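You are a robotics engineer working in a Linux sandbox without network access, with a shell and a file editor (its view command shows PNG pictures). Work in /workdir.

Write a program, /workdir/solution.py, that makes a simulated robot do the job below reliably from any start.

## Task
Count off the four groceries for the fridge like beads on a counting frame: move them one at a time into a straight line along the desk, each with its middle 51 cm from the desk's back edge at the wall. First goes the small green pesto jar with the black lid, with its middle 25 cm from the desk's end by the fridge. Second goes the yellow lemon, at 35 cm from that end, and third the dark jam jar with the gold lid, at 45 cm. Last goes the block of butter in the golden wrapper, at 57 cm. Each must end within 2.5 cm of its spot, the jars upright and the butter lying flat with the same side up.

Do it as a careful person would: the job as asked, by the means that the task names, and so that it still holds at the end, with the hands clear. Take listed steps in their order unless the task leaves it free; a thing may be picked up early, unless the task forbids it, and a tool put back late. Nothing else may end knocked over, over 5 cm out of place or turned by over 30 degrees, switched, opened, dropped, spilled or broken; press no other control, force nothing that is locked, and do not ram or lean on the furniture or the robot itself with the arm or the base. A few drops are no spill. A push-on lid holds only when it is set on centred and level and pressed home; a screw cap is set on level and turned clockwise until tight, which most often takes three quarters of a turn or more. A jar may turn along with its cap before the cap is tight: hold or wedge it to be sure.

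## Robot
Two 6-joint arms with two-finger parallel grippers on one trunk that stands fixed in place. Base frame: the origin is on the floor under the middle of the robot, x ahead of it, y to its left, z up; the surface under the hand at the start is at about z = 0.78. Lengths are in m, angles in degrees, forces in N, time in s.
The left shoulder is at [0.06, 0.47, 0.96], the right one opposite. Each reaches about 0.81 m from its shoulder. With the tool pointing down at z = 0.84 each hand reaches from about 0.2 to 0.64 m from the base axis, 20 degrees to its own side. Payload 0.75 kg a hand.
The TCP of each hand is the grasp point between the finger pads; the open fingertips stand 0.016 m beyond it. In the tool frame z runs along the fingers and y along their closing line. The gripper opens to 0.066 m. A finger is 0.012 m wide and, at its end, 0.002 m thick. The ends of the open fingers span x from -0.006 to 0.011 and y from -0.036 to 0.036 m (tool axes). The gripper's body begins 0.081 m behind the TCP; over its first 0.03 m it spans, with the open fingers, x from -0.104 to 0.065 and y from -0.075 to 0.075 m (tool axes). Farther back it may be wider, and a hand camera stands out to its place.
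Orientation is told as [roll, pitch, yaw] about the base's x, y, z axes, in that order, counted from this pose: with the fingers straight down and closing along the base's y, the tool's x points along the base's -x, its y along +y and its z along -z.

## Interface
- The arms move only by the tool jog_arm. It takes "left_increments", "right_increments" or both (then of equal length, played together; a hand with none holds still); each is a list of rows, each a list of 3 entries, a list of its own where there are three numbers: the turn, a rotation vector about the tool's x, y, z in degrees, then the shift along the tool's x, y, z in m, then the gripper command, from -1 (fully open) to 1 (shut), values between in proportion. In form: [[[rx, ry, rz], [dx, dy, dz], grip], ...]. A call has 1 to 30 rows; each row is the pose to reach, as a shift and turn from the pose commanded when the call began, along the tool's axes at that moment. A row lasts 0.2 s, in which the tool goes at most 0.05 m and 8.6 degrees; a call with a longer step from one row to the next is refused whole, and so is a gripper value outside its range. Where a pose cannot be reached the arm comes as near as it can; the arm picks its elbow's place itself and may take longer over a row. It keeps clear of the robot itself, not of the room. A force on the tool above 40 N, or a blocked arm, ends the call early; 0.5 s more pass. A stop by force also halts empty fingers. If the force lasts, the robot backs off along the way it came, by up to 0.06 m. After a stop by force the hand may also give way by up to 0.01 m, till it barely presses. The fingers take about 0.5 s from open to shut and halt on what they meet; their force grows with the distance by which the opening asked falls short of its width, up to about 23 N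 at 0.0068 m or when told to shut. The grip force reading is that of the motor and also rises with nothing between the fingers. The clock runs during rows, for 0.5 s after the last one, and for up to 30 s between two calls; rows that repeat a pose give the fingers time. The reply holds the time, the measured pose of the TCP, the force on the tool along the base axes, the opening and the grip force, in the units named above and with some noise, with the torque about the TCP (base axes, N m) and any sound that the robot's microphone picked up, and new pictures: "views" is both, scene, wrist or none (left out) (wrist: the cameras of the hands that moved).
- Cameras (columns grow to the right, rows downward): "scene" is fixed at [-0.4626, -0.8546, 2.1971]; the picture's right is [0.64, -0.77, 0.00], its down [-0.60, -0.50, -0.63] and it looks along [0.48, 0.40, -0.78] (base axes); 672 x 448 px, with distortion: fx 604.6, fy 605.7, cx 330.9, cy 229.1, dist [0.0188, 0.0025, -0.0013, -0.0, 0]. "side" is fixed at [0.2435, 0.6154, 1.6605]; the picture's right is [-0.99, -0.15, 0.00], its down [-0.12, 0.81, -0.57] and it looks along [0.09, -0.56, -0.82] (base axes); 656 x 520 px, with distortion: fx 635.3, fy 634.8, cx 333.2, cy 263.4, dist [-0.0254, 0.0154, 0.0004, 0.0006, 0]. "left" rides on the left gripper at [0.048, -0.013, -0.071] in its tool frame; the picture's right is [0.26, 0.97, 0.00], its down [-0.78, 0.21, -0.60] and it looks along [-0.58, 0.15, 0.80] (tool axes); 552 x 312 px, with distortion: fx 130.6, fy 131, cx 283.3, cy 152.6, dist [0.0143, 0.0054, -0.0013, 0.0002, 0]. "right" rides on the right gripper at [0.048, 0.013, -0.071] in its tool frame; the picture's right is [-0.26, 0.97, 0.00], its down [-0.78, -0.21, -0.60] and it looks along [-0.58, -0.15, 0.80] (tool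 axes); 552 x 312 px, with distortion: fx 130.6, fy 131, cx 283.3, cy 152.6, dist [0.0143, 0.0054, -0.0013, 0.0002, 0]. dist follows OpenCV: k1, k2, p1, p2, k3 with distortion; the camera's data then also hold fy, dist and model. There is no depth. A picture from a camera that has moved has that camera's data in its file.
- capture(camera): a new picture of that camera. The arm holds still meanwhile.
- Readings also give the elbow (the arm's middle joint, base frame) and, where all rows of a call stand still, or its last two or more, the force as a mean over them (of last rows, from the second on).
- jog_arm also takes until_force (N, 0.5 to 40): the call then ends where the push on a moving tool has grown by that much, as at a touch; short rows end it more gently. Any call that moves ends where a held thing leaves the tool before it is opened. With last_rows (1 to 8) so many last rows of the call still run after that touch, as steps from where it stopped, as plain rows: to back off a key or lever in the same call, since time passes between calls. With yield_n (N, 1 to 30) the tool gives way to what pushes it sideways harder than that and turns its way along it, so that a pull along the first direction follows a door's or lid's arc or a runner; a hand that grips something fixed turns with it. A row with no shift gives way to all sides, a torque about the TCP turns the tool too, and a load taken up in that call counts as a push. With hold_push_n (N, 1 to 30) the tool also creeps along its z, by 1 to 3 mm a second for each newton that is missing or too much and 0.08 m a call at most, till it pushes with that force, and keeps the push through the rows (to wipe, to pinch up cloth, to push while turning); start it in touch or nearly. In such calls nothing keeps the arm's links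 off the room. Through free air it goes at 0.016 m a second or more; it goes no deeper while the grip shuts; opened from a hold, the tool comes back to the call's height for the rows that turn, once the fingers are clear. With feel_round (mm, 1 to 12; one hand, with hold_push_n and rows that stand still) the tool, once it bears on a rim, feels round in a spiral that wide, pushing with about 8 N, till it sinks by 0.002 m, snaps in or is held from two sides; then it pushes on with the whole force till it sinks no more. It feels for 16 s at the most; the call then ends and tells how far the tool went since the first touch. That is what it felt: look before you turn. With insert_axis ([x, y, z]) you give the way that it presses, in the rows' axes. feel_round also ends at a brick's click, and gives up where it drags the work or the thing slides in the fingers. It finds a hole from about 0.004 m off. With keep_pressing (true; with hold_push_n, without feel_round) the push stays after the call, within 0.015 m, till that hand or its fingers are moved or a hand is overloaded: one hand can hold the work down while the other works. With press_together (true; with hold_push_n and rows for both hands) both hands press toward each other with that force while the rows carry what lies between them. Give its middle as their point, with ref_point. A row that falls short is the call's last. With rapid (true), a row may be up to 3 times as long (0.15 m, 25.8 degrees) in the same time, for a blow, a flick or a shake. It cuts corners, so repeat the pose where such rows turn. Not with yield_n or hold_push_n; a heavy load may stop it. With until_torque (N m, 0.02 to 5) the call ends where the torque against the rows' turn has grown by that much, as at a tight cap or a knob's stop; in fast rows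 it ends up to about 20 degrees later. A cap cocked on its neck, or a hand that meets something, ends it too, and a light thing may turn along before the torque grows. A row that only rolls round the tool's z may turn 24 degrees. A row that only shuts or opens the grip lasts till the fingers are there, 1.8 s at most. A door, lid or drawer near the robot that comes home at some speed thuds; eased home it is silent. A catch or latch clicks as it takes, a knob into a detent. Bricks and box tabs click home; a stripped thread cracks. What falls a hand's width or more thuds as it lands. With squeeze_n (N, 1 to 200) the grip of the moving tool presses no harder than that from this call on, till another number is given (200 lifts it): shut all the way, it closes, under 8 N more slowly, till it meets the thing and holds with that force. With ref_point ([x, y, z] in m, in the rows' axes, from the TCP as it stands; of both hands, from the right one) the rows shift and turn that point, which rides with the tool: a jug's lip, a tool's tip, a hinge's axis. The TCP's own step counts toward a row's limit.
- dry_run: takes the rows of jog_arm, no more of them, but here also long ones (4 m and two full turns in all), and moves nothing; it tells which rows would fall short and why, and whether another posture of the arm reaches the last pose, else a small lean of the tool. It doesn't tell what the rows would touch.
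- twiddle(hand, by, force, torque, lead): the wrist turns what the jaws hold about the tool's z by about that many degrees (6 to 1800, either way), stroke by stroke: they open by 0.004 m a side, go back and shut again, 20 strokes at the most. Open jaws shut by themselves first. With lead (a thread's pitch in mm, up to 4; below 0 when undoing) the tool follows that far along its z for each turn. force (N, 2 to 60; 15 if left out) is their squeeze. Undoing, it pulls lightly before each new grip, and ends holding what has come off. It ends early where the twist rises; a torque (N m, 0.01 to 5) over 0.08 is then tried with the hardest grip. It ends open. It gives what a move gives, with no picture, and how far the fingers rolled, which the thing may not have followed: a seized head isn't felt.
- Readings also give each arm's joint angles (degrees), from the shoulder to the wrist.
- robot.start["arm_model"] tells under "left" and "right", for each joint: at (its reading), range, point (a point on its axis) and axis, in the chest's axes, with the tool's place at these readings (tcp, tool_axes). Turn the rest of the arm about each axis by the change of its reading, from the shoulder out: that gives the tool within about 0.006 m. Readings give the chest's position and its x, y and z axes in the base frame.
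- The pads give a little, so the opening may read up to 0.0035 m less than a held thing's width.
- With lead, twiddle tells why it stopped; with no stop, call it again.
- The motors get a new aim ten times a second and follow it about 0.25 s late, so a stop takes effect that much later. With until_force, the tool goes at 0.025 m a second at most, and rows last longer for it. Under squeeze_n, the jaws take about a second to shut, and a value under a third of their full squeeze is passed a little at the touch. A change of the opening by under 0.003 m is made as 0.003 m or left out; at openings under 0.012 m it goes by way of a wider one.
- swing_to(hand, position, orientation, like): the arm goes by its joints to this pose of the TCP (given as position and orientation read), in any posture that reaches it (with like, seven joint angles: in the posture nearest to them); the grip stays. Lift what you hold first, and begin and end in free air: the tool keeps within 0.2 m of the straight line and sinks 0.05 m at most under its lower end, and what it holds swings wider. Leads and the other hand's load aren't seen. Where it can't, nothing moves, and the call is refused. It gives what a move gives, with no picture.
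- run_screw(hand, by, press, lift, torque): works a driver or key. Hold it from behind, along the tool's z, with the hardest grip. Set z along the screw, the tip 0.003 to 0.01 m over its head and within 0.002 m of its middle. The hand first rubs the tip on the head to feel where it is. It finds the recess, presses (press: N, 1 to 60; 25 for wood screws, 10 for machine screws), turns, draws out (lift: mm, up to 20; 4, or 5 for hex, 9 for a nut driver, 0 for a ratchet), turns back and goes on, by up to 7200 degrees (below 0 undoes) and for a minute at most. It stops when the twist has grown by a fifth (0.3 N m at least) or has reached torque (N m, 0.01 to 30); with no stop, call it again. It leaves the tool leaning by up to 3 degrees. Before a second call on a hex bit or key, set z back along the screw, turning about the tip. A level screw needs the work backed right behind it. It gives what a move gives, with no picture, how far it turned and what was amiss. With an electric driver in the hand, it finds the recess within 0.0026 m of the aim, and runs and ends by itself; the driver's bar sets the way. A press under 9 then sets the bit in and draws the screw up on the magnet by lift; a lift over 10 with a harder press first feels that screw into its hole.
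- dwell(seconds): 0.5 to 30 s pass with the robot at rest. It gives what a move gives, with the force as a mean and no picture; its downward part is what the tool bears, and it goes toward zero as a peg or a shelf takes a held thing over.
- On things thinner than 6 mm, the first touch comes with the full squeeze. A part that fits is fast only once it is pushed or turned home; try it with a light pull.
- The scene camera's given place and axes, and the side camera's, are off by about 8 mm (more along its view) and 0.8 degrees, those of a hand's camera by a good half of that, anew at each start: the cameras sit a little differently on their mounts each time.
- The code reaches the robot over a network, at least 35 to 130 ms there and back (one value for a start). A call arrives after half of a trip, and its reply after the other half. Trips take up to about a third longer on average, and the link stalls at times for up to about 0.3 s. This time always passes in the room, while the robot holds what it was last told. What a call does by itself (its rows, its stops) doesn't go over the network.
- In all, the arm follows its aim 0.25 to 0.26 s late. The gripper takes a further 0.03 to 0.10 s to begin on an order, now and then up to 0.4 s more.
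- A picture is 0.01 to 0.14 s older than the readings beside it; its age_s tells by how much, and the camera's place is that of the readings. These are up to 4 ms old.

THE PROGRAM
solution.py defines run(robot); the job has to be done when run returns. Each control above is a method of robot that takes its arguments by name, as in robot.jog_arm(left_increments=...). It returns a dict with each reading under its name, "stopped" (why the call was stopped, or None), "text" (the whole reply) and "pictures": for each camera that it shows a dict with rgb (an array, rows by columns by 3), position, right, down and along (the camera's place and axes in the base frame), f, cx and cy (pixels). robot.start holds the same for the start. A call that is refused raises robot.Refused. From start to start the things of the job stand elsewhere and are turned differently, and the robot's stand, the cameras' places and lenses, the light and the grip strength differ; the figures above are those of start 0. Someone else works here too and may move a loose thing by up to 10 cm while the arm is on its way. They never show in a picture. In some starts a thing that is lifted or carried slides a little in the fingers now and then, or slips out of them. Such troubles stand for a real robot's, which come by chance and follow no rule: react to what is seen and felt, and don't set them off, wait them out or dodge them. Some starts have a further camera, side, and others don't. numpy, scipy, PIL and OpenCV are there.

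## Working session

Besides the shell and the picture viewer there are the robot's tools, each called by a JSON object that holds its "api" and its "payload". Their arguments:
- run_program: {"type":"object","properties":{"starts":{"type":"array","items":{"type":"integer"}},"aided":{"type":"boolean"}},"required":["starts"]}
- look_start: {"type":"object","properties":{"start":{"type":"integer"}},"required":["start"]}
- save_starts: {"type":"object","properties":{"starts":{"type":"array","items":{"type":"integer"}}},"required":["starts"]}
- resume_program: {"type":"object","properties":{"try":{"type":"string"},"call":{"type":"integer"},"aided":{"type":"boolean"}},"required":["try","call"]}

Start 0 reads:
t: 0.0
left_position: [0.3529, 0.0348, 1.0185]
left_orientation: [0.7, 0.4, -0.1]
left_wrist_force: [0.9, -1.9, 0.2]
left_ft_torque: [0.11, 0.07, 0.0]
left_grip_width: 0.0661
left_finger_force: 0.0
left_joint angles: [56.1, 38.5, 0.0, 39.9, 0.0, 102.4, 56.0]
left_elbow: [0.1899, 0.2769, 1.1578]
right_position: [0.43, -0.316, 1.0231]
right_orientation: [-0.1, 0.6, 0.1]
right_wrist_force: [-0.4, -0.1, 1.0]
right_ft_torque: [0.02, -0.01, -0.01]
right_grip_width: 0.0661
right_finger_force: 0.0
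right_joint angles: [22.5, 8.6, 0.0, 86.2, 0.2, 85.8, 22.4]
right_elbow: [0.156, -0.43, 1.248]
chest position: [-0.0, -0.0, 0.9598]
chest axes: [[1.0, 0.0, 0.0], [0.0, 1.0, 0.0], [0.0, 0.0, 1.0]]
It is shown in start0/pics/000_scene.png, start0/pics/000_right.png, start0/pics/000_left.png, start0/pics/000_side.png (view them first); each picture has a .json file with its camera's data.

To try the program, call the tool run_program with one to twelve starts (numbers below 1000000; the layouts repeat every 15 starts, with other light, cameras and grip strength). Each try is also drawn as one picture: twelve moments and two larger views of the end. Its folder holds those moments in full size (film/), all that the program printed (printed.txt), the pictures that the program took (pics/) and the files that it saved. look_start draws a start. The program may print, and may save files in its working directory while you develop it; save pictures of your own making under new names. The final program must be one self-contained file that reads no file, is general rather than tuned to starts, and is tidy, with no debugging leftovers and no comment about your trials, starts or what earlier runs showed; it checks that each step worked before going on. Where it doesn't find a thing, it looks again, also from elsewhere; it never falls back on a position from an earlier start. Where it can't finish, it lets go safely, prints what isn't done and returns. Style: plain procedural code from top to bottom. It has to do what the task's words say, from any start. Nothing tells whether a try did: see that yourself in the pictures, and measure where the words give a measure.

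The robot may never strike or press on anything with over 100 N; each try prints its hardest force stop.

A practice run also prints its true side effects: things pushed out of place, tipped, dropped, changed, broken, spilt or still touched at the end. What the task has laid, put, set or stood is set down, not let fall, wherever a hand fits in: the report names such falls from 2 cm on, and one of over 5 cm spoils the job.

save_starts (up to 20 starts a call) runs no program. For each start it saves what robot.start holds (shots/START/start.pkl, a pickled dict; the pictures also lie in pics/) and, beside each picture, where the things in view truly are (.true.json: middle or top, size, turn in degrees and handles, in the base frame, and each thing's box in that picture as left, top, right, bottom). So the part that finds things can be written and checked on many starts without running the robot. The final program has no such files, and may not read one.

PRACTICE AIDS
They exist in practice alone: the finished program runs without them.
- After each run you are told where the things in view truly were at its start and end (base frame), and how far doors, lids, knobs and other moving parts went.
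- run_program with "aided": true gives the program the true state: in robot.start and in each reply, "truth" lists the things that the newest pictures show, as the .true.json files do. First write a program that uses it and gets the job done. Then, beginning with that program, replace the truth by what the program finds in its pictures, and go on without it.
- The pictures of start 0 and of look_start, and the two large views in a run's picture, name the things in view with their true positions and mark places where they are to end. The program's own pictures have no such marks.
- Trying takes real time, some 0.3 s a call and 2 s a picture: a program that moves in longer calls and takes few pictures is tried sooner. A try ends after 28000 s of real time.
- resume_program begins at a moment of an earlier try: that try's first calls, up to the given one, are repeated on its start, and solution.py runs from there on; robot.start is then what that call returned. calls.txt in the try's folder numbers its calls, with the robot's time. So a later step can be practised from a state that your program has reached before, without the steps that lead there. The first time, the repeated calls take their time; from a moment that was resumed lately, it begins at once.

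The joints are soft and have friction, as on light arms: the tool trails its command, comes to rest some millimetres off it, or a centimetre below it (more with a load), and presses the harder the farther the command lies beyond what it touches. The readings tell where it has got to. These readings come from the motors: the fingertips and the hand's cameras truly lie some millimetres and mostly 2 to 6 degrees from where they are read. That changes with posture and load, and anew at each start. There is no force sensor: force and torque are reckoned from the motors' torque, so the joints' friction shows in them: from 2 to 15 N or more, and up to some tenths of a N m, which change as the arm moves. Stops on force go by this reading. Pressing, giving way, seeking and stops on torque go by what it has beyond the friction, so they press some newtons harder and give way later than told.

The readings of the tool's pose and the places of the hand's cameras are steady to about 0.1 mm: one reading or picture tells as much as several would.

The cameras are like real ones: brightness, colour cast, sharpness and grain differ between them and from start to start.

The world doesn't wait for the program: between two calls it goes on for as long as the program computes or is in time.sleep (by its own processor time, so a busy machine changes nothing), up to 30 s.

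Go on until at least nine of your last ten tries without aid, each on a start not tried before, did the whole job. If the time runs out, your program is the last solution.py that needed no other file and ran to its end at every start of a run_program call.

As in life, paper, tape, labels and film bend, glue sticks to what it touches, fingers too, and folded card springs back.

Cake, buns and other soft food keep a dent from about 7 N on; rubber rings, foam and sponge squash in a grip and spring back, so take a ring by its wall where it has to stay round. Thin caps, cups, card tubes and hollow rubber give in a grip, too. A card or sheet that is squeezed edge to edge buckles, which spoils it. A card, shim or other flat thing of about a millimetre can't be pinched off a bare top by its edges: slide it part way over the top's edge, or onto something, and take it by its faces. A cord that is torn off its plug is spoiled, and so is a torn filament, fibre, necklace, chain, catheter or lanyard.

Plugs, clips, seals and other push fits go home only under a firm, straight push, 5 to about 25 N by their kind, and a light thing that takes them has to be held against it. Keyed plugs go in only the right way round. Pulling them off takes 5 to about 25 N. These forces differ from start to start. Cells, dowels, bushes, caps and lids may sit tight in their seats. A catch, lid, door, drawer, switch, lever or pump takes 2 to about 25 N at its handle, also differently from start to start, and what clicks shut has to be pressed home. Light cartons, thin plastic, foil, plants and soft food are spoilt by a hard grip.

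```bash
cd /workdir; ls -laR . | head -50; cat start0/pics/*.json; nproc; python3 -c "import cv2, scipy, numpy; print(cv2.__version__, scipy.__version__, numpy.__version__)"; pip list 2>/dev/null
```

```text
.:
total 16
drwxr-xr-x  4 agent agent 4096 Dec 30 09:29 .
drwxr-xr-x 22 root  root  4096 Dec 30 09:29 ..
drwxr-xr-x  2 agent agent 4096 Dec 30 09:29 pics
drwxr-xr-x  3 agent agent 4096 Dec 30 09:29 start0

./pics:
total 8
drwxr-xr-x 2 agent agent 4096 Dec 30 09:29 .
drwxr-xr-x 4 agent agent 4096 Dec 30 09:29 ..

./start0:
total 12
drwxr-xr-x 3 agent agent 4096 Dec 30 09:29 .
drwxr-xr-x 4 agent agent 4096 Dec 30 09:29 ..
drwxr-xr-x 2 agent agent 4096 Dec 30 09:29 pics

./start0/pics:
total 1176
drwxr-xr-x 2 agent agent   4096 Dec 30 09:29 .
drwxr-xr-x 3 agent agent   4096 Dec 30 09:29 ..
-rw-r--r-- 1 agent agent    273 Jan  1  1970 000_left.json
-rw-r--r-- 1 agent agent 238532 Jan  1  1970 000_left.png
-rw-r--r-- 1 agent agent    279 Jan  1  1970 000_right.json
-rw-r--r-- 1 agent agent 224977 Jan  1  1970 000_right.png
-rw-r--r-- 1 agent agent    274 Jan  1  1970 000_scene.json
-rw-r--r-- 1 agent agent 364425 Jan  1  1970 000_scene.png
-rw-r--r-- 1 agent agent    277 Jan  1  1970 000_side.json
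-rw-r--r-- 1 agent agent 347479 Jan  1  1970 000_side.png
{"position": [0.3047, 0.0216, 1.089], "right": [-0.2536, 0.9672, 0.0139], "down": [0.7808, 0.1962, 0.5932], "along": [0.571, 0.1612, -0.805], "f": 130.6, "cx": 283.3, "cy": 152.6, "fy": 131.0, "dist": [0.0143, 0.0054, -0.0013, 0.0002, 0], "model": "radial", "age_s": 0.028}{"position": [0.3825, -0.3031, 1.0938], "right": [0.2559, 0.9667, -0.0025], "down": [0.7817, -0.2053, 0.5888], "along": [0.5687, -0.1527, -0.8082], "f": 130.6, "cx": 283.3, "cy": 152.6, "fy": 131.0, "dist": [0.0143, 0.0054, -0.0013, 0.0002, 0], "model": "radial", "age_s": 0.035}{"position": [-0.4626, -0.8546, 2.1971], "right": [0.6378, -0.7702, 0.0], "down": [-0.6012, -0.4978, -0.6251], "along": [0.4815, 0.3987, -0.7806], "f": 604.6, "cx": 330.9, "cy": 229.1, "fy": 605.7, "dist": [0.0188, 0.0025, -0.0013, -0.0, 0], "model": "radial", "age_s": 0.1}{"position": [0.2435, 0.6154, 1.6605], "right": [-0.9884, -0.1516, 0.0], "down": [-0.1246, 0.8124, -0.5697], "along": [0.0863, -0.5631, -0.8219], "f": 635.3, "cx": 333.2, "cy": 263.4, "fy": 634.8, "dist": [-0.0254, 0.0154, 0.0004, 0.0006, 0], "model": "radial", "age_s": 0.106}2
4.12.0 1.16.1 2.3.5
```

View /workdir/start0/pics/000_scene.png

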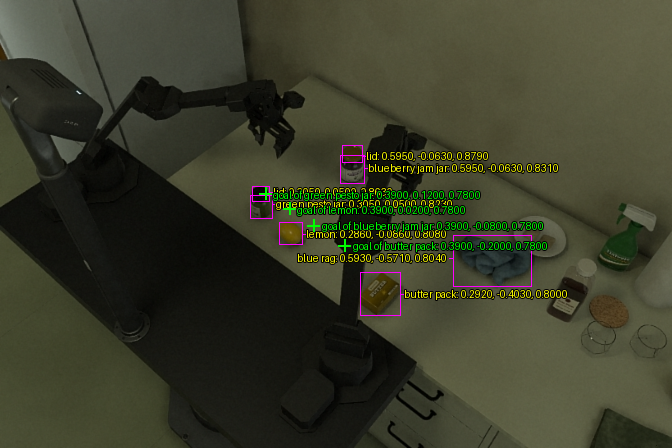

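View /workdir/start0/pics/000_side.png

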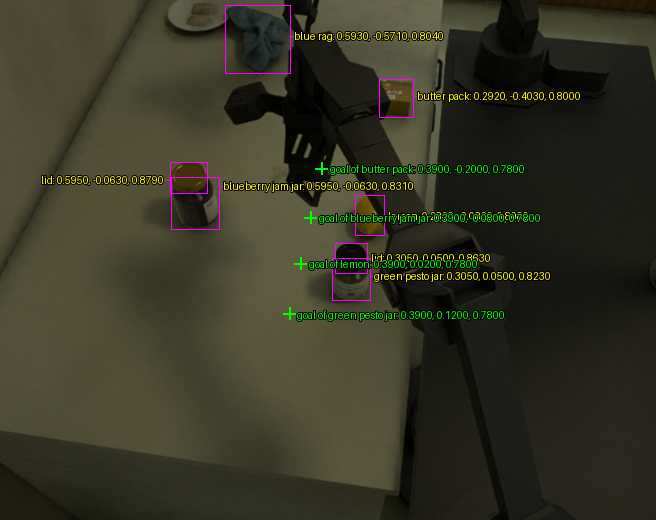

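View /workdir/start0/pics/000_left.png

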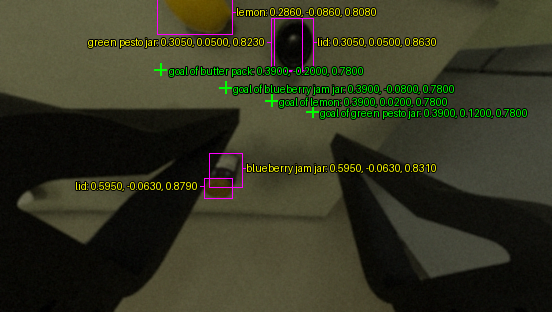

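View /workdir/start0/pics/000_right.png

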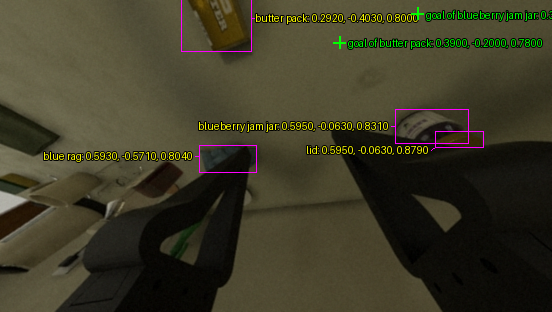

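{"api": "save_starts", "payload": {"starts": [0,1,2,3,4,5,6,7,8,9,10,11,12,13,14,15,16,17,18,19]}}

```text
shots/0: start.pkl, pics/000_scene.true.json, pics/000_right.true.json, pics/000_left.true.json, pics/000_side.true.json
shots/1: start.pkl, pics/000_scene.true.json, pics/000_right.true.json, pics/000_left.true.json, pics/000_side.true.json
shots/2: start.pkl, pics/000_scene.true.json, pics/000_right.true.json, pics/000_left.true.json, pics/000_side.true.json
shots/3: start.pkl, pics/000_scene.true.json, pics/000_right.true.json, pics/000_left.true.json, pics/000_side.true.json
shots/4: start.pkl, pics/000_scene.true.json, pics/000_right.true.json, pics/000_left.true.json, pics/000_side.true.json
shots/5: start.pkl, pics/000_scene.true.json, pics/000_right.true.json, pics/000_left.true.json, pics/000_side.true.json
shots/6: start.pkl, pics/000_scene.true.json, pics/000_right.true.json, pics/000_left.true.json, pics/000_side.true.json
shots/7: start.pkl, pics/000_scene.true.json, pics/000_right.true.json, pics/000_left.true.json, pics/000_side.true.json
shots/8: start.pkl, pics/000_scene.true.json, pics/000_right.true.json, pics/000_left.true.json, pics/000_side.true.json
shots/9: start.pkl, pics/000_scene.true.json, pics/000_right.true.json, pics/000_left.true.json, pics/000_side.true.json
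shots/10: start.pkl, pics/000_scene.true.json, pics/000_right.true.json, pics/000_left.true.json, pics/000_side.true.json
shots/11: start.pkl, pics/000_scene.true.json, pics/000_right.true.json, pics/000_left.true.json, pics/000_side.true.json
shots/12: start.pkl, pics/000_scene.true.json, pics/000_right.true.json, pics/000_left.true.json, pics/000_side.true.json
shots/13: start.pkl, pics/000_scene.true.json, pics/000_right.true.json, pics/000_left.true.json, pics/000_side.true.json
shots/14: start.pkl, pics/000_scene.true.json, pics/000_right.true.json, pics/000_left.true.json, pics/000_side.true.json
shots/15: start.pkl, pics/000_scene.true.json, pics/000_right.true.json, pics/000_left.true.json, pics/000_side.true.json
shots/16: start.pkl, pics/000_scene.true.json, pics/000_right.true.json, pics/000_left.true.json, pics/000_side.true.json
shots/17: start.pkl, pics/000_scene.true.json, pics/000_right.true.json, pics/000_left.true.json, pics/000_side.true.json
shots/18: start.pkl, pics/000_scene.true.json, pics/000_right.true.json, pics/000_left.true.json, pics/000_side.true.json
shots/19: start.pkl, pics/000_scene.true.json, pics/000_right.true.json, pics/000_left.true.json, pics/000_side.true.json
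```

```bash
cd /workdir; ls -R shots | head -60; ls pics | head; free -g
```

```text
shots:
0
1
10
11
12
13
14
15
16
17
18
19
2
3
4
5
6
7
8
9

shots/0:
pics
start.pkl

shots/0/pics:
000_left.json
000_left.png
000_left.true.json
000_right.json
000_right.png
000_right.true.json
000_scene.json
000_scene.png
000_scene.true.json
000_side.json
000_side.png
000_side.true.json

shots/1:
pics
start.pkl

shots/1/pics:
000_left.json
000_left.png
000_left.true.json
000_right.json
000_right.png
000_right.true.json
000_scene.json
000_scene.png
000_scene.true.json
000_side.json
000_side.png
000_side.true.json

shots/10:
pics
               total        used        free      shared  buff/cache   available
Mem:               3           0           3           0           0           3
Swap:              0           0           0
```

```bash
cd /workdir; cat shots/0/pics/000_scene.true.json; echo; python3 -c "
import pickle,pprint,numpy as np
s=pickle.load(open('shots/0/start.pkl','rb'))
for k,v in s.items():
    if k=='pictures':
        for c,p in v.items(): print(c,{a:(b if a!='rgb' else b.shape) for a,b in p.items()})
    else: print(k,repr(v))
"
python3 -c "
import json,pickle
for i in range(20):
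    d={}
    for c in ['scene','side','left','right']:
        t=json.load(open(f'shots/{i}/pics/000_{c}.true.json'))
        print(i,c,type(t),len(t)) if i==0 else None
"
```

```text
{"time_s": 0.0, "things": [{"name": "green pesto jar", "centre": [0.305, 0.05, 0.823], "size": [0.06, 0.06, 0.086], "yaw": -168.0, "tilt": 0, "foot_top_z": [0.78, 0.866], "box": [250, 195, 272, 218]}, {"name": "desk top fridge end", "top": [0.54, -0.04, 0.78], "size": [0.74, 0.66], "yaw": -90.0}, {"name": "lemon", "centre": [0.286, -0.086, 0.808], "corners": [[0.315, -0.093, 0.81], [0.286, -0.04, 0.809], [0.258, -0.084, 0.806], [0.286, -0.125, 0.808]], "top_z": 0.837, "box": [279, 222, 302, 244]}, {"name": "blueberry jam jar", "centre": [0.595, -0.063, 0.831], "size": [0.072, 0.072, 0.103], "yaw": -30.0, "tilt": 0, "foot_top_z": [0.78, 0.883], "box": [340, 155, 364, 183]}, {"name": "butter pack", "centre": [0.292, -0.403, 0.8], "size": [0.1, 0.062, 0.04], "yaw": 0.0, "tilt": 0, "foot_top_z": [0.78, 0.82], "box": [360, 272, 400, 315]}, {"name": "lid", "centre": [0.305, 0.05, 0.863], "size": [0.051, 0.051, 0.013], "yaw": -168.0, "tilt": 0, "foot_top_z": [0.856, 0.869], "box": [252, 186, 269, 201]}, {"name": "lid", "centre": [0.595, -0.063, 0.879], "size": [0.061, 0.061, 0.014], "yaw": -30.0, "tilt": 0, "foot_top_z": [0.872, 0.886], "box": [342, 145, 362, 162]}, {"name": "blue rag", "centre": [0.593, -0.571, 0.804], "corners": [[0.685, -0.633, 0.81], [0.567, -0.462, 0.783], [0.544, -0.512, 0.794], [0.617, -0.664, 0.794]], "top_z": 0.852, "own_corners": [[0.584, -0.534, 0.783], [0.534, -0.636, 0.783], [0.665, -0.615, 0.786], [0.567, -0.462, 0.783]], "lies_open": 0.31, "box": [453, 235, 531, 286]}]}
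stopped None
text 't: 0.0\nleft_position: [0.3529, 0.0348, 1.0185]\nleft_orientation: [0.7, 0.4, -0.1]\nleft_wrist_force: [0.9, -1.9, 0.2]\nleft_ft_torque: [0.11, 0.07, 0.0]\nleft_grip_width: 0.0661\nleft_finger_force: 0.0\nleft_joint angles: [56.1, 38.5, 0.0, 39.9, 0.0, 102.4, 56.0]\nleft_elbow: [0.1899, 0.2769, 1.1578]\nright_position: [0.43, -0.316, 1.0231]\nright_orientation: [-0.1, 0.6, 0.1]\nright_wrist_force: [-0.4, -0.1, 1.0]\nright_ft_torque: [0.02, -0.01, -0.01]\nright_grip_width: 0.0661\nright_finger_force: 0.0\nright_joint angles: [22.5, 8.6, 0.0, 86.2, 0.2, 85.8, 22.4]\nright_elbow: [0.156, -0.43, 1.248]\nchest position: [-0.0, -0.0, 0.9598]\nchest axes: [[1.0, 0.0, 0.0], [0.0, 1.0, 0.0], [0.0, 0.0, 1.0]]'
t 0.0
left_position [0.3529, 0.0348, 1.0185]
left_orientation [0.7, 0.4, -0.1]
left_wrist_force [0.9, -1.9, 0.2]
left_ft_torque [0.11, 0.07, 0.0]
left_grip_width 0.0661
left_finger_force 0.0
left_joint angles [56.1, 38.5, 0.0, 39.9, 0.0, 102.4, 56.0]
left_elbow [0.1899, 0.2769, 1.1578]
right_position [0.43, -0.316, 1.0231]
right_orientation [-0.1, 0.6, 0.1]
right_wrist_force [-0.4, -0.1, 1.0]
right_ft_torque [0.02, -0.01, -0.01]
right_grip_width 0.0661
right_finger_force 0.0
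right_joint angles [22.5, 8.6, 0.0, 86.2, 0.2, 85.8, 22.4]
right_elbow [0.156, -0.43, 1.248]
chest position [-0.0, -0.0, 0.9598]
chest axes [[1.0, 0.0, 0.0], [0.0, 1.0, 0.0], [0.0, 0.0, 1.0]]
scene {'position': array([-0.4626, -0.8546,  2.1971]), 'right': array([ 0.6378, -0.7702,  0.    ]), 'down': array([-0.6012, -0.4978, -0.6251]), 'along': array([ 0.4815,  0.3987, -0.7806]), 'f': 604.6, 'cx': 330.9, 'cy': 229.1, 'fy': 605.7, 'dist': array([ 0.0188,  0.0025, -0.0013, -0.    ,  0.    ]), 'model': 'radial', 'age_s': 0.1, 'rgb': (448, 672, 3)}
right {'position': array([ 0.3825, -0.3031,  1.0938]), 'right': array([ 0.2559,  0.9667, -0.0025]), 'down': array([ 0.7817, -0.2053,  0.5888]), 'along': array([ 0.5687, -0.1527, -0.8082]), 'f': 130.6, 'cx': 283.3, 'cy': 152.6, 'fy': 131.0, 'dist': array([ 0.0143,  0.0054, -0.0013,  0.0002,  0.    ]), 'model': 'radial', 'age_s': 0.035, 'rgb': (312, 552, 3)}
left {'position': array([0.3047, 0.0216, 1.089 ]), 'right': array([-0.2536,  0.9672,  0.0139]), 'down': array([0.7808, 0.1962, 0.5932]), 'along': array([ 0.571 ,  0.1612, -0.805 ]), 'f': 130.6, 'cx': 283.3, 'cy': 152.6, 'fy': 131.0, 'dist': array([ 0.0143,  0.0054, -0.0013,  0.0002,  0.    ]), 'model': 'radial', 'age_s': 0.028, 'rgb': (312, 552, 3)}
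side {'position': array([0.2435, 0.6154, 1.6605]), 'right': array([-0.9884, -0.1516,  0.    ]), 'down': array([-0.1246,  0.8124, -0.5697]), 'along': array([ 0.0863, -0.5631, -0.8219]), 'f': 635.3, 'cx': 333.2, 'cy': 263.4, 'fy': 634.8, 'dist': array([-0.0254,  0.0154,  0.0004,  0.0006,  0.    ]), 'model': 'radial', 'age_s': 0.106, 'rgb': (520, 656, 3)}
arm_model {'left': {'at': [56.07, 38.46, 0.0, 39.93, 0.04, 102.42, 55.98], 'range': [[-175.0, 175.0], [-104.0, 70.0], [0.0, 0.0], [2.0, 178.0], [-175.0, 175.0], [-105.0, 126.0], [-175.0, 175.0]], 'point': [[0.06, 0.47, -0.048], [0.06, 0.47, 0.0], [0.06, 0.47, 0.0], [0.1902, 0.2765, 0.1979], [0.2995, 0.1139, 0.2381], [0.3542, 0.0327, 0.2583], [0.3533, 0.0339, 0.1535]], 'axis': [[0.0, 0.0, -1.0], [0.8297, 0.5582, 0.0], [0.0, 0.0, 0.0], [0.8297, 0.5582, 0.0], [-0.5467, 0.8128, -0.2012], [0.8298, 0.558, -0.0006], [0.0084, -0.0114, 0.9999]], 'slides': [False, False, False, False, False, False, False], 'tcp': [0.3526, 0.0349, 0.0585], 'tool_axes': [[-1.0, 0.0009, 0.0076], [0.001, 0.9999, 0.0114], [-0.0076, 0.0114, -0.9999]]}, 'right': {'at': [22.51, 8.62, 0.0, 86.16, 0.18, 85.82, 22.36], 'range': [[-175.0, 175.0], [-104.0, 70.0], [0.0, 0.0], [2.0, 178.0], [-175.0, 175.0], [-105.0, 126.0], [-175.0, 175.0]], 'point': [[0.06, -0.47, -0.0481], [0.06, -0.47, 0.0], [0.06, -0.47, 0.0], [0.1559, -0.4302, 0.2877], [0.34, -0.3539, 0.271], [0.4321, -0.3158, 0.2627], [0.431, -0.3159, 0.158]], 'axis': [[0.0, 0.0, 1.0], [-0.3829, 0.9238, 0.0], [0.0, 0.0, 0.0], [-0.3829, 0.9238, 0.0], [0.9206, 0.3816, -0.0832], [-0.3826, 0.9239, 0.0031], [-0.0108, -0.0011, -0.9999]], 'slides': [False, False, False, False, False, False, False], 'tcp': [0.43, -0.316, 0.063], 'tool_axes': [[-0.9999, -0.0017, 0.01], [-0.0017, 1.0, -0.0011], [-0.01, -0.0011, -0.9999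]]}}
0 scene <class 'dict'> 2
0 side <class 'dict'> 2
0 left <class 'dict'> 2
0 right <class 'dict'> 2
```

```bash
cd /workdir; mkdir -p viz; cat > mont.py <<'E'
import cv2,sys,numpy as np
def mont(ims,cols):
    h=max(i.shape[0] for i in ims); w=max(i.shape[1] for i in ims)
    rows=(len(ims)+cols-1)//cols
    o=np.zeros((rows*h,cols*w,3),np.uint8)
    for k,i in enumerate(ims):
        r,c=divmod(k,cols); o[r*h:r*h+i.shape[0],c*w:c*w+i.shape[1]]=i
    return o
def gam(i,g=0.6): return (255*(i/255.)**g).astype(np.uint8)
if __name__=='__main__':
    for cam in ['scene','side','left','right']:
        for b in range(0,20,6):
            ims=[]
            for s in range(b,min(b+6,20)):
                i=cv2.imread(f'shots/{s}/pics/000_{cam}.png')
                if i is None: continue
                i=gam(i); cv2.putText(i,str(s),(5,20),0,0.7,(0,0,255),2); ims.append(i)
            cv2.imwrite(f'viz/{cam}_{b}.png',mont(ims,3))
E
python3 mont.py
```

```text
(no output)
```

View /workdir/viz/scene_0.png

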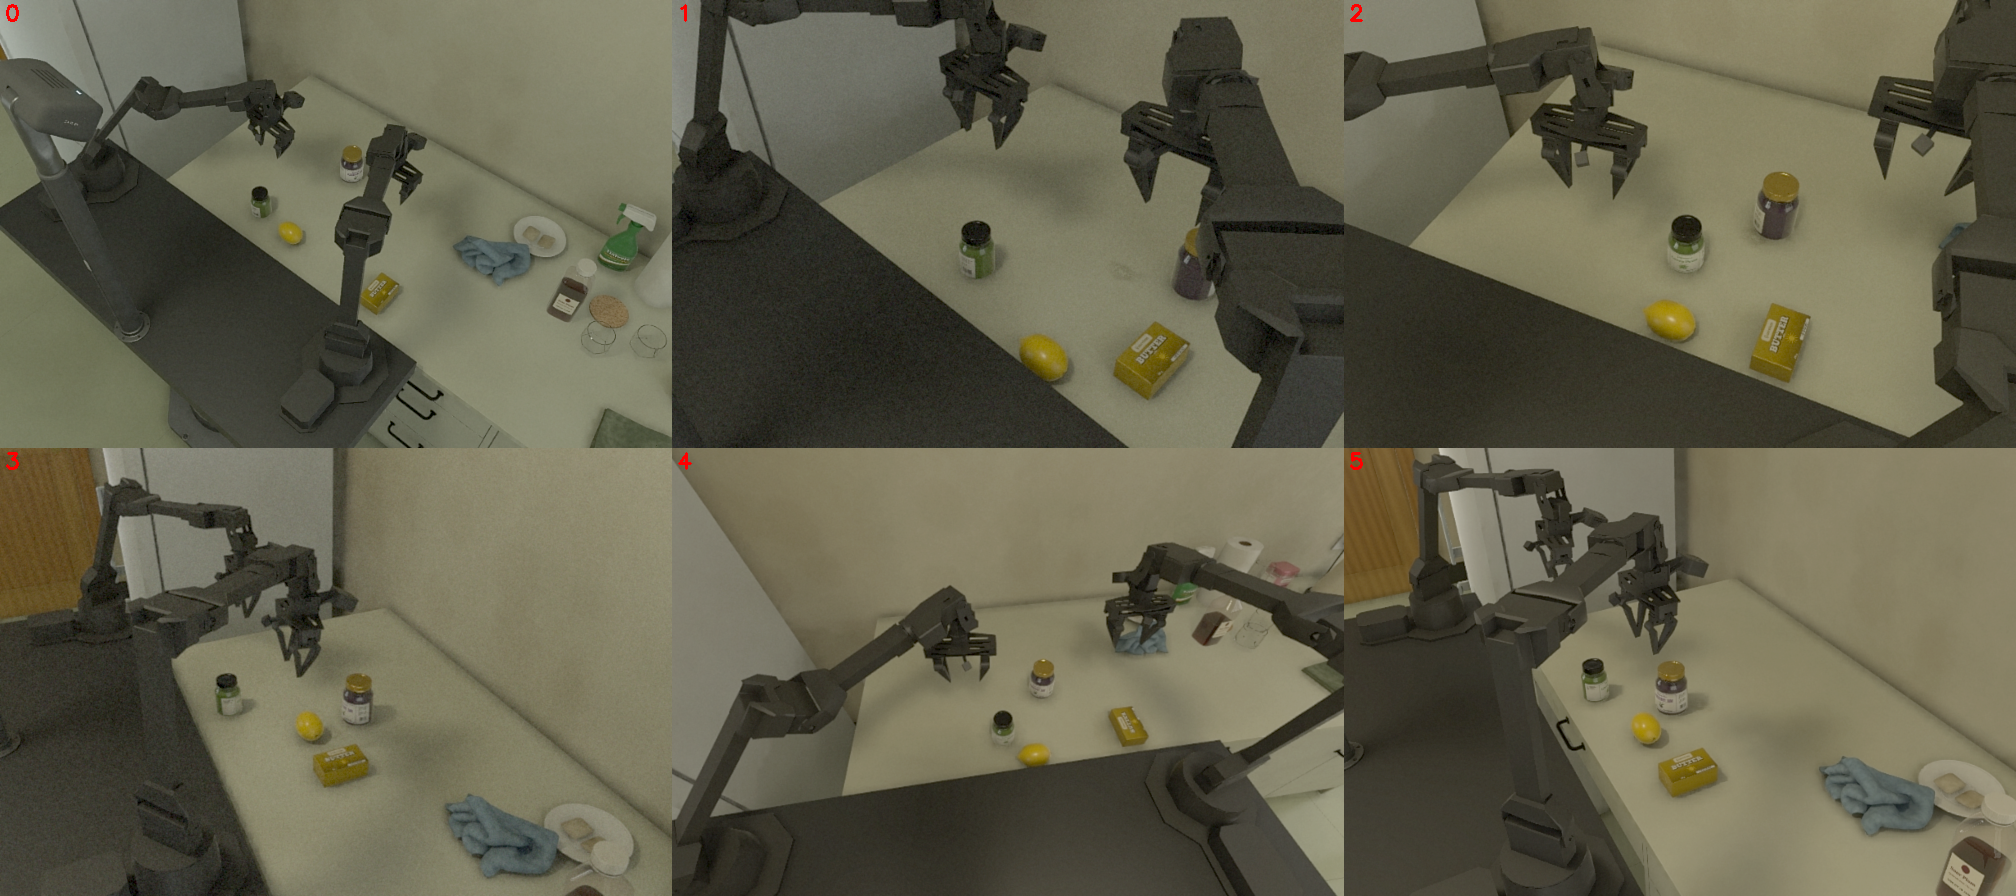

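```bash
cd /workdir; python3 -c "
import json,pickle,os
for i in range(20):
    d={}
    s=pickle.load(open(f'shots/{i}/start.pkl','rb'))
    for c in ['scene','side','left','right']:
        p=f'shots/{i}/pics/000_{c}.true.json'
        if not os.path.exists(p): continue
        for t in json.load(open(p))['things']:
            if t['name']!='lid': d.setdefault(t['name'],t)
    print(i,list(s['pictures']),s['left_position'],s['right_position'],s['pictures']['scene']['position'],s['pictures']['scene']['rgb'].shape)
    for n,t in sorted(d.items()):
        print('   ',n,t.get('centre',t.get('top')),t.get('size'),t.get('yaw'),t.get('top_z',''))
"
```

```text
0 ['scene', 'right', 'left', 'side'] [0.3529, 0.0348, 1.0185] [0.43, -0.316, 1.0231] [-0.4626 -0.8546  2.1971] (448, 672, 3)
    blue rag [0.593, -0.571, 0.804] None None 0.852
    blueberry jam jar [0.595, -0.063, 0.831] [0.072, 0.072, 0.103] -30.0 
    butter pack [0.292, -0.403, 0.8] [0.1, 0.062, 0.04] 0.0 
    desk top fridge end [0.54, -0.04, 0.78] [0.74, 0.66] -90.0 
    green pesto jar [0.305, 0.05, 0.823] [0.06, 0.06, 0.086] -168.0 
    lemon [0.286, -0.086, 0.808] None None 0.837
1 ['scene', 'right', 'left', 'side'] [0.3419, 0.0924, 1.0333] [0.3428, -0.2396, 1.0716] [-0.2136 -0.484   1.5163] (448, 672, 3)
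    blueberry jam jar [0.518, -0.22, 0.831] [0.072, 0.072, 0.103] 85.0 
    butter pack [0.332, -0.262, 0.8] [0.1, 0.062, 0.04] 0.0 
    desk top fridge end [0.54, 0.01, 0.78] [0.74, 0.66] -90.0 
    green pesto jar [0.299, 0.068, 0.823] [0.06, 0.06, 0.086] -166.0 
    lemon [0.221, -0.151, 0.808] None None 0.837
2 ['scene', 'right', 'left', 'side'] [0.2891, -0.0173, 0.9862] [0.3505, -0.4161, 1.1041] [-0.2221 -0.3557  1.5721] (448, 672, 3)
    blue rag [0.593, -0.621, 0.804] None None 0.852
    blueberry jam jar [0.501, -0.238, 0.831] [0.072, 0.072, 0.103] 145.0 
    butter pack [0.267, -0.318, 0.8] [0.1, 0.062, 0.04] 0.0 
    desk top fridge end [0.54, -0.09, 0.78] [0.74, 0.66] -90.0 
    green pesto jar [0.367, -0.125, 0.823] [0.06, 0.06, 0.086] -74.0 
    lemon [0.232, -0.156, 0.808] None None 0.837
    wide desk drawer [0.402, -0.076, 0.67] None None 
3 ['scene', 'right', 'left', 'side'] [0.3462, 0.0751, 1.0153] [0.3486, -0.2317, 1.0337] [ 0.011  -1.1569  1.6077] (448, 672, 3)
    blueberry jam jar [0.54, -0.135, 0.831] [0.072, 0.072, 0.103] -88.0 
    butter pack [0.423, -0.293, 0.8] [0.1, 0.062, 0.04] 0.0 
    desk top fridge end [0.54, -0.04, 0.78] [0.74, 0.66] -90.0 
    green pesto jar [0.276, 0.017, 0.823] [0.06, 0.06, 0.086] 71.0 
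    lemon [0.412, -0.152, 0.808] None None 0.837
4 ['scene', 'right', 'left', 'side'] [0.3541, 0.0053, 0.985] [0.3737, -0.3923, 1.02] [-0.1217 -0.0133  1.4978] (448, 672, 3)
    blue rag [0.593, -0.621, 0.804] None None 0.852
    blueberry jam jar [0.442, -0.218, 0.831] [0.072, 0.072, 0.103] -130.0 
    butter pack [0.268, -0.416, 0.8] [0.1, 0.062, 0.04] 0.0 
    desk top fridge end [0.54, -0.09, 0.78] [0.74, 0.66] -90.0 
    green pesto jar [0.299, -0.079, 0.823] [0.06, 0.06, 0.086] -83.0 
    lemon [0.219, -0.148, 0.808] None None 0.837
    top desk drawer [0.406, -0.669, 0.672] None None 
    wide desk drawer [0.402, -0.076, 0.67] None None 
5 ['scene', 'right', 'left', 'side'] [0.2781, 0.0823, 1.0637] [0.3455, -0.2355, 1.0648] [-0.0266 -1.0759  1.6039] (448, 672, 3)
    blueberry jam jar [0.456, -0.094, 0.831] [0.072, 0.072, 0.103] -65.0 
    butter pack [0.377, -0.316, 0.8] [0.1, 0.062, 0.04] 0.0 
    desk top fridge end [0.59, 0.01, 0.78] [0.74, 0.66] -90.0 
    green pesto jar [0.321, 0.029, 0.823] [0.06, 0.06, 0.086] 52.0 
    lemon [0.359, -0.165, 0.808] None None 0.837
    wide desk drawer [0.452, 0.024, 0.67] None None 
6 ['scene', 'right', 'left', 'side'] [0.35, 0.0549, 0.9867] [0.4305, -0.3562, 1.0368] [-0.2148 -0.4711  1.55  ] (448, 672, 3)
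    blue rag [0.593, -0.521, 0.804] None None 0.852
    blueberry jam jar [0.481, -0.181, 0.831] [0.072, 0.072, 0.103] 128.0 
    butter pack [0.267, -0.352, 0.8] [0.1, 0.062, 0.04] 0.0 
    desk top fridge end [0.54, 0.01, 0.78] [0.74, 0.66] -90.0 
    green pesto jar [0.274, 0.035, 0.823] [0.06, 0.06, 0.086] 45.0 
    lemon [0.242, -0.122, 0.808] None None 0.837
    top desk drawer [0.406, -0.569, 0.672] None None 
    wide desk drawer [0.402, 0.024, 0.67] None None 
7 ['scene', 'right', 'left', 'side'] [0.354, -0.0017, 0.987] [0.3705, -0.3846, 1.0927] [-0.3139 -0.4126  1.4338] (448, 672, 3)
    blue rag [0.593, -0.621, 0.804] None None 0.852
    blueberry jam jar [0.454, -0.27, 0.831] [0.072, 0.072, 0.103] 103.0 
    butter pack [0.32, -0.351, 0.8] [0.1, 0.062, 0.04] 0.0 
    desk top fridge end [0.54, -0.09, 0.78] [0.74, 0.66] -90.0 
    green pesto jar [0.318, 0.058, 0.823] [0.06, 0.06, 0.086] 3.0 
    lemon [0.352, -0.167, 0.808] None None 0.837
8 ['scene', 'right', 'left', 'side'] [0.351, 0.047, 1.0186] [0.3103, -0.1695, 1.0842] [ 0.6    -0.7319  1.6627] (448, 672, 3)
    blueberry jam jar [0.617, -0.156, 0.831] [0.072, 0.072, 0.103] 132.0 
    butter pack [0.392, -0.345, 0.8] [0.1, 0.062, 0.04] 0.0 
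    desk top fridge end [0.54, -0.04, 0.78] [0.74, 0.66] -90.0 
    green pesto jar [0.324, 0.059, 0.823] [0.06, 0.06, 0.086] 46.0 
    lemon [0.331, -0.05, 0.808] None None 0.837
9 ['scene', 'right', 'left', 'side'] [0.3484, 0.064, 1.0197] [0.39, -0.2821, 1.0315] [ 0.7705 -1.075   1.7657] (448, 672, 3)
    blue rag [0.593, -0.571, 0.804] None None 0.852
    blueberry jam jar [0.478, -0.086, 0.831] [0.072, 0.072, 0.103] 91.0 
    butter pack [0.301, -0.289, 0.8] [0.1, 0.062, 0.04] 0.0 
    desk top fridge end [0.54, -0.04, 0.78] [0.74, 0.66] -90.0 
    green pesto jar [0.327, -0.02, 0.823] [0.06, 0.06, 0.086] -5.0 
    lemon [0.33, -0.131, 0.808] None None 0.837
10 ['scene', 'right', 'left', 'side'] [0.3471, 0.0671, 0.9863] [0.3774, -0.259, 1.0241] [ 0.7373 -0.6442  1.7209] (448, 672, 3)
    blueberry jam jar [0.606, -0.212, 0.831] [0.072, 0.072, 0.103] 24.0 
    butter pack [0.376, -0.312, 0.8] [0.1, 0.062, 0.04] 0.0 
    desk top fridge end [0.59, -0.04, 0.78] [0.74, 0.66] -90.0 
    green pesto jar [0.418, -0.073, 0.823] [0.06, 0.06, 0.086] 92.0 
    lemon [0.428, -0.218, 0.808] None None 0.837
11 ['scene', 'right', 'left', 'side'] [0.3534, 0.0216, 0.9863] [0.3362, -0.3401, 1.0499] [ 0.6177 -1.2665  2.2237] (448, 672, 3)
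    blueberry jam jar [0.602, -0.279, 0.831] [0.072, 0.072, 0.103] 143.0 
    butter pack [0.414, -0.374, 0.8] [0.1, 0.062, 0.04] 0.0 
    desk top fridge end [0.59, -0.09, 0.78] [0.74, 0.66] -90.0 
    green pesto jar [0.461, -0.077, 0.823] [0.06, 0.06, 0.086] -129.0 
    lemon [0.459, -0.207, 0.808] None None 0.837
    wide desk drawer [0.452, -0.076, 0.67] None None 
12 ['scene', 'right', 'left', 'side'] [0.3305, 0.1272, 1.0338] [0.3062, -0.1778, 1.0944] [ 0.5496 -0.7225  1.7158] (448, 672, 3)
    blueberry jam jar [0.426, -0.11, 0.831] [0.072, 0.072, 0.103] 121.0 
    butter pack [0.355, -0.293, 0.8] [0.1, 0.062, 0.04] 0.0 
    desk top fridge end [0.59, 0.01, 0.78] [0.74, 0.66] -90.0 
    green pesto jar [0.372, 0.163, 0.823] [0.06, 0.06, 0.086] -27.0 
    lemon [0.307, -0.025, 0.808] None None 0.837
    wide desk drawer [0.452, 0.024, 0.67] None None 
13 ['scene', 'right', 'left', 'side'] [0.3307, 0.126, 0.9876] [0.3543, -0.2225, 1.074] [ 0.6075 -0.5562  1.7508] (448, 672, 3)
    blueberry jam jar [0.62, -0.123, 0.831] [0.072, 0.072, 0.103] 64.0 
    butter pack [0.283, -0.201, 0.8] [0.1, 0.062, 0.04] 0.0 
    desk top fridge end [0.59, 0.01, 0.78] [0.74, 0.66] -90.0 
    green pesto jar [0.43, 0.014, 0.823] [0.06, 0.06, 0.086] 140.0 
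    lemon [0.357, -0.122, 0.808] None None 0.837
    wide desk drawer [0.452, 0.024, 0.67] None None 
14 ['scene', 'right', 'left', 'side'] [0.2811, 0.0729, 1.0713] [0.4421, -0.3237, 1.0411] [ 0.2819 -0.8645  1.4326] (448, 672, 3)
    blue rag [0.593, -0.521, 0.804] None None 0.852
    blueberry jam jar [0.484, -0.162, 0.831] [0.072, 0.072, 0.103] 70.0 
    butter pack [0.249, -0.32, 0.8] [0.1, 0.062, 0.04] 0.0 
    desk top fridge end [0.54, 0.01, 0.78] [0.74, 0.66] -90.0 
    green pesto jar [0.292, 0.063, 0.823] [0.06, 0.06, 0.086] 44.0 
    lemon [0.282, -0.06, 0.808] None None 0.837
    wide desk drawer [0.402, 0.024, 0.67] None None 
15 ['scene', 'right', 'left', 'side'] [0.35, 0.0562, 0.9864] [0.3062, -0.1774, 1.0857] [-0.1237 -0.0198  1.4968] (448, 672, 3)
    blueberry jam jar [0.595, -0.063, 0.831] [0.072, 0.072, 0.103] -30.0 
    butter pack [0.292, -0.403, 0.8] [0.1, 0.062, 0.04] 0.0 
    desk top fridge end [0.54, -0.04, 0.78] [0.74, 0.66] -90.0 
    green pesto jar [0.305, 0.05, 0.823] [0.06, 0.06, 0.086] -168.0 
    lemon [0.286, -0.086, 0.808] None None 0.837
16 ['scene', 'right', 'left', 'side'] [0.3372, 0.1079, 0.987] [0.3129, -0.1662, 1.0817] [ 0.5741 -0.8545  1.9932] (448, 672, 3)
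    blueberry jam jar [0.518, -0.22, 0.831] [0.072, 0.072, 0.103] 85.0 
    butter pack [0.332, -0.262, 0.8] [0.1, 0.062, 0.04] 0.0 
    desk top fridge end [0.54, 0.01, 0.78] [0.74, 0.66] -90.0 
    green pesto jar [0.299, 0.068, 0.823] [0.06, 0.06, 0.086] -166.0 
    lemon [0.221, -0.151, 0.808] None None 0.837
17 ['scene', 'right', 'left', 'side'] [0.2898, -0.0062, 0.9862] [0.3103, -0.3555, 1.0961] [-0.5012 -0.504   1.7379] (448, 672, 3)
    blueberry jam jar [0.501, -0.238, 0.831] [0.072, 0.072, 0.103] 145.0 
    butter pack [0.267, -0.318, 0.8] [0.1, 0.062, 0.04] 0.0 
    desk top fridge end [0.54, -0.09, 0.78] [0.74, 0.66] -90.0 
    green pesto jar [0.367, -0.125, 0.823] [0.06, 0.06, 0.086] -73.0 
    lemon [0.232, -0.156, 0.808] None None 0.837
    wide desk drawer [0.402, -0.076, 0.67] None None 
18 ['scene', 'right', 'left', 'side'] [0.3422, 0.0911, 1.0122] [0.4294, -0.3702, 1.0355] [-0.0793 -0.3822  1.7473] (448, 672, 3)
    blue rag [0.593, -0.571, 0.804] None None 0.852
    blueberry jam jar [0.54, -0.135, 0.831] [0.072, 0.072, 0.103] -88.0 
    butter pack [0.423, -0.293, 0.8] [0.1, 0.062, 0.04] 0.0 
    desk top fridge end [0.54, -0.04, 0.78] [0.74, 0.66] -90.0 
    green pesto jar [0.276, 0.017, 0.823] [0.06, 0.06, 0.086] 71.0 
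    lemon [0.412, -0.152, 0.808] None None 0.837
    top desk drawer [0.406, -0.619, 0.672] None None 
    wide desk drawer [0.402, -0.026, 0.67] None None 
19 ['scene', 'right', 'left', 'side'] [0.2894, 0.0217, 1.0421] [0.3215, -0.3889, 1.0976] [-0.1248 -0.0232  1.4964] (448, 672, 3)
    blueberry jam jar [0.442, -0.218, 0.831] [0.072, 0.072, 0.103] -130.0 
    butter pack [0.268, -0.416, 0.8] [0.1, 0.062, 0.04] 0.0 
    desk top fridge end [0.54, -0.09, 0.78] [0.74, 0.66] -90.0 
    green pesto jar [0.299, -0.079, 0.823] [0.06, 0.06, 0.086] -83.0 
    lemon [0.219, -0.148, 0.808] None None 0.837
    wide desk drawer [0.402, -0.076, 0.67] None None 
```

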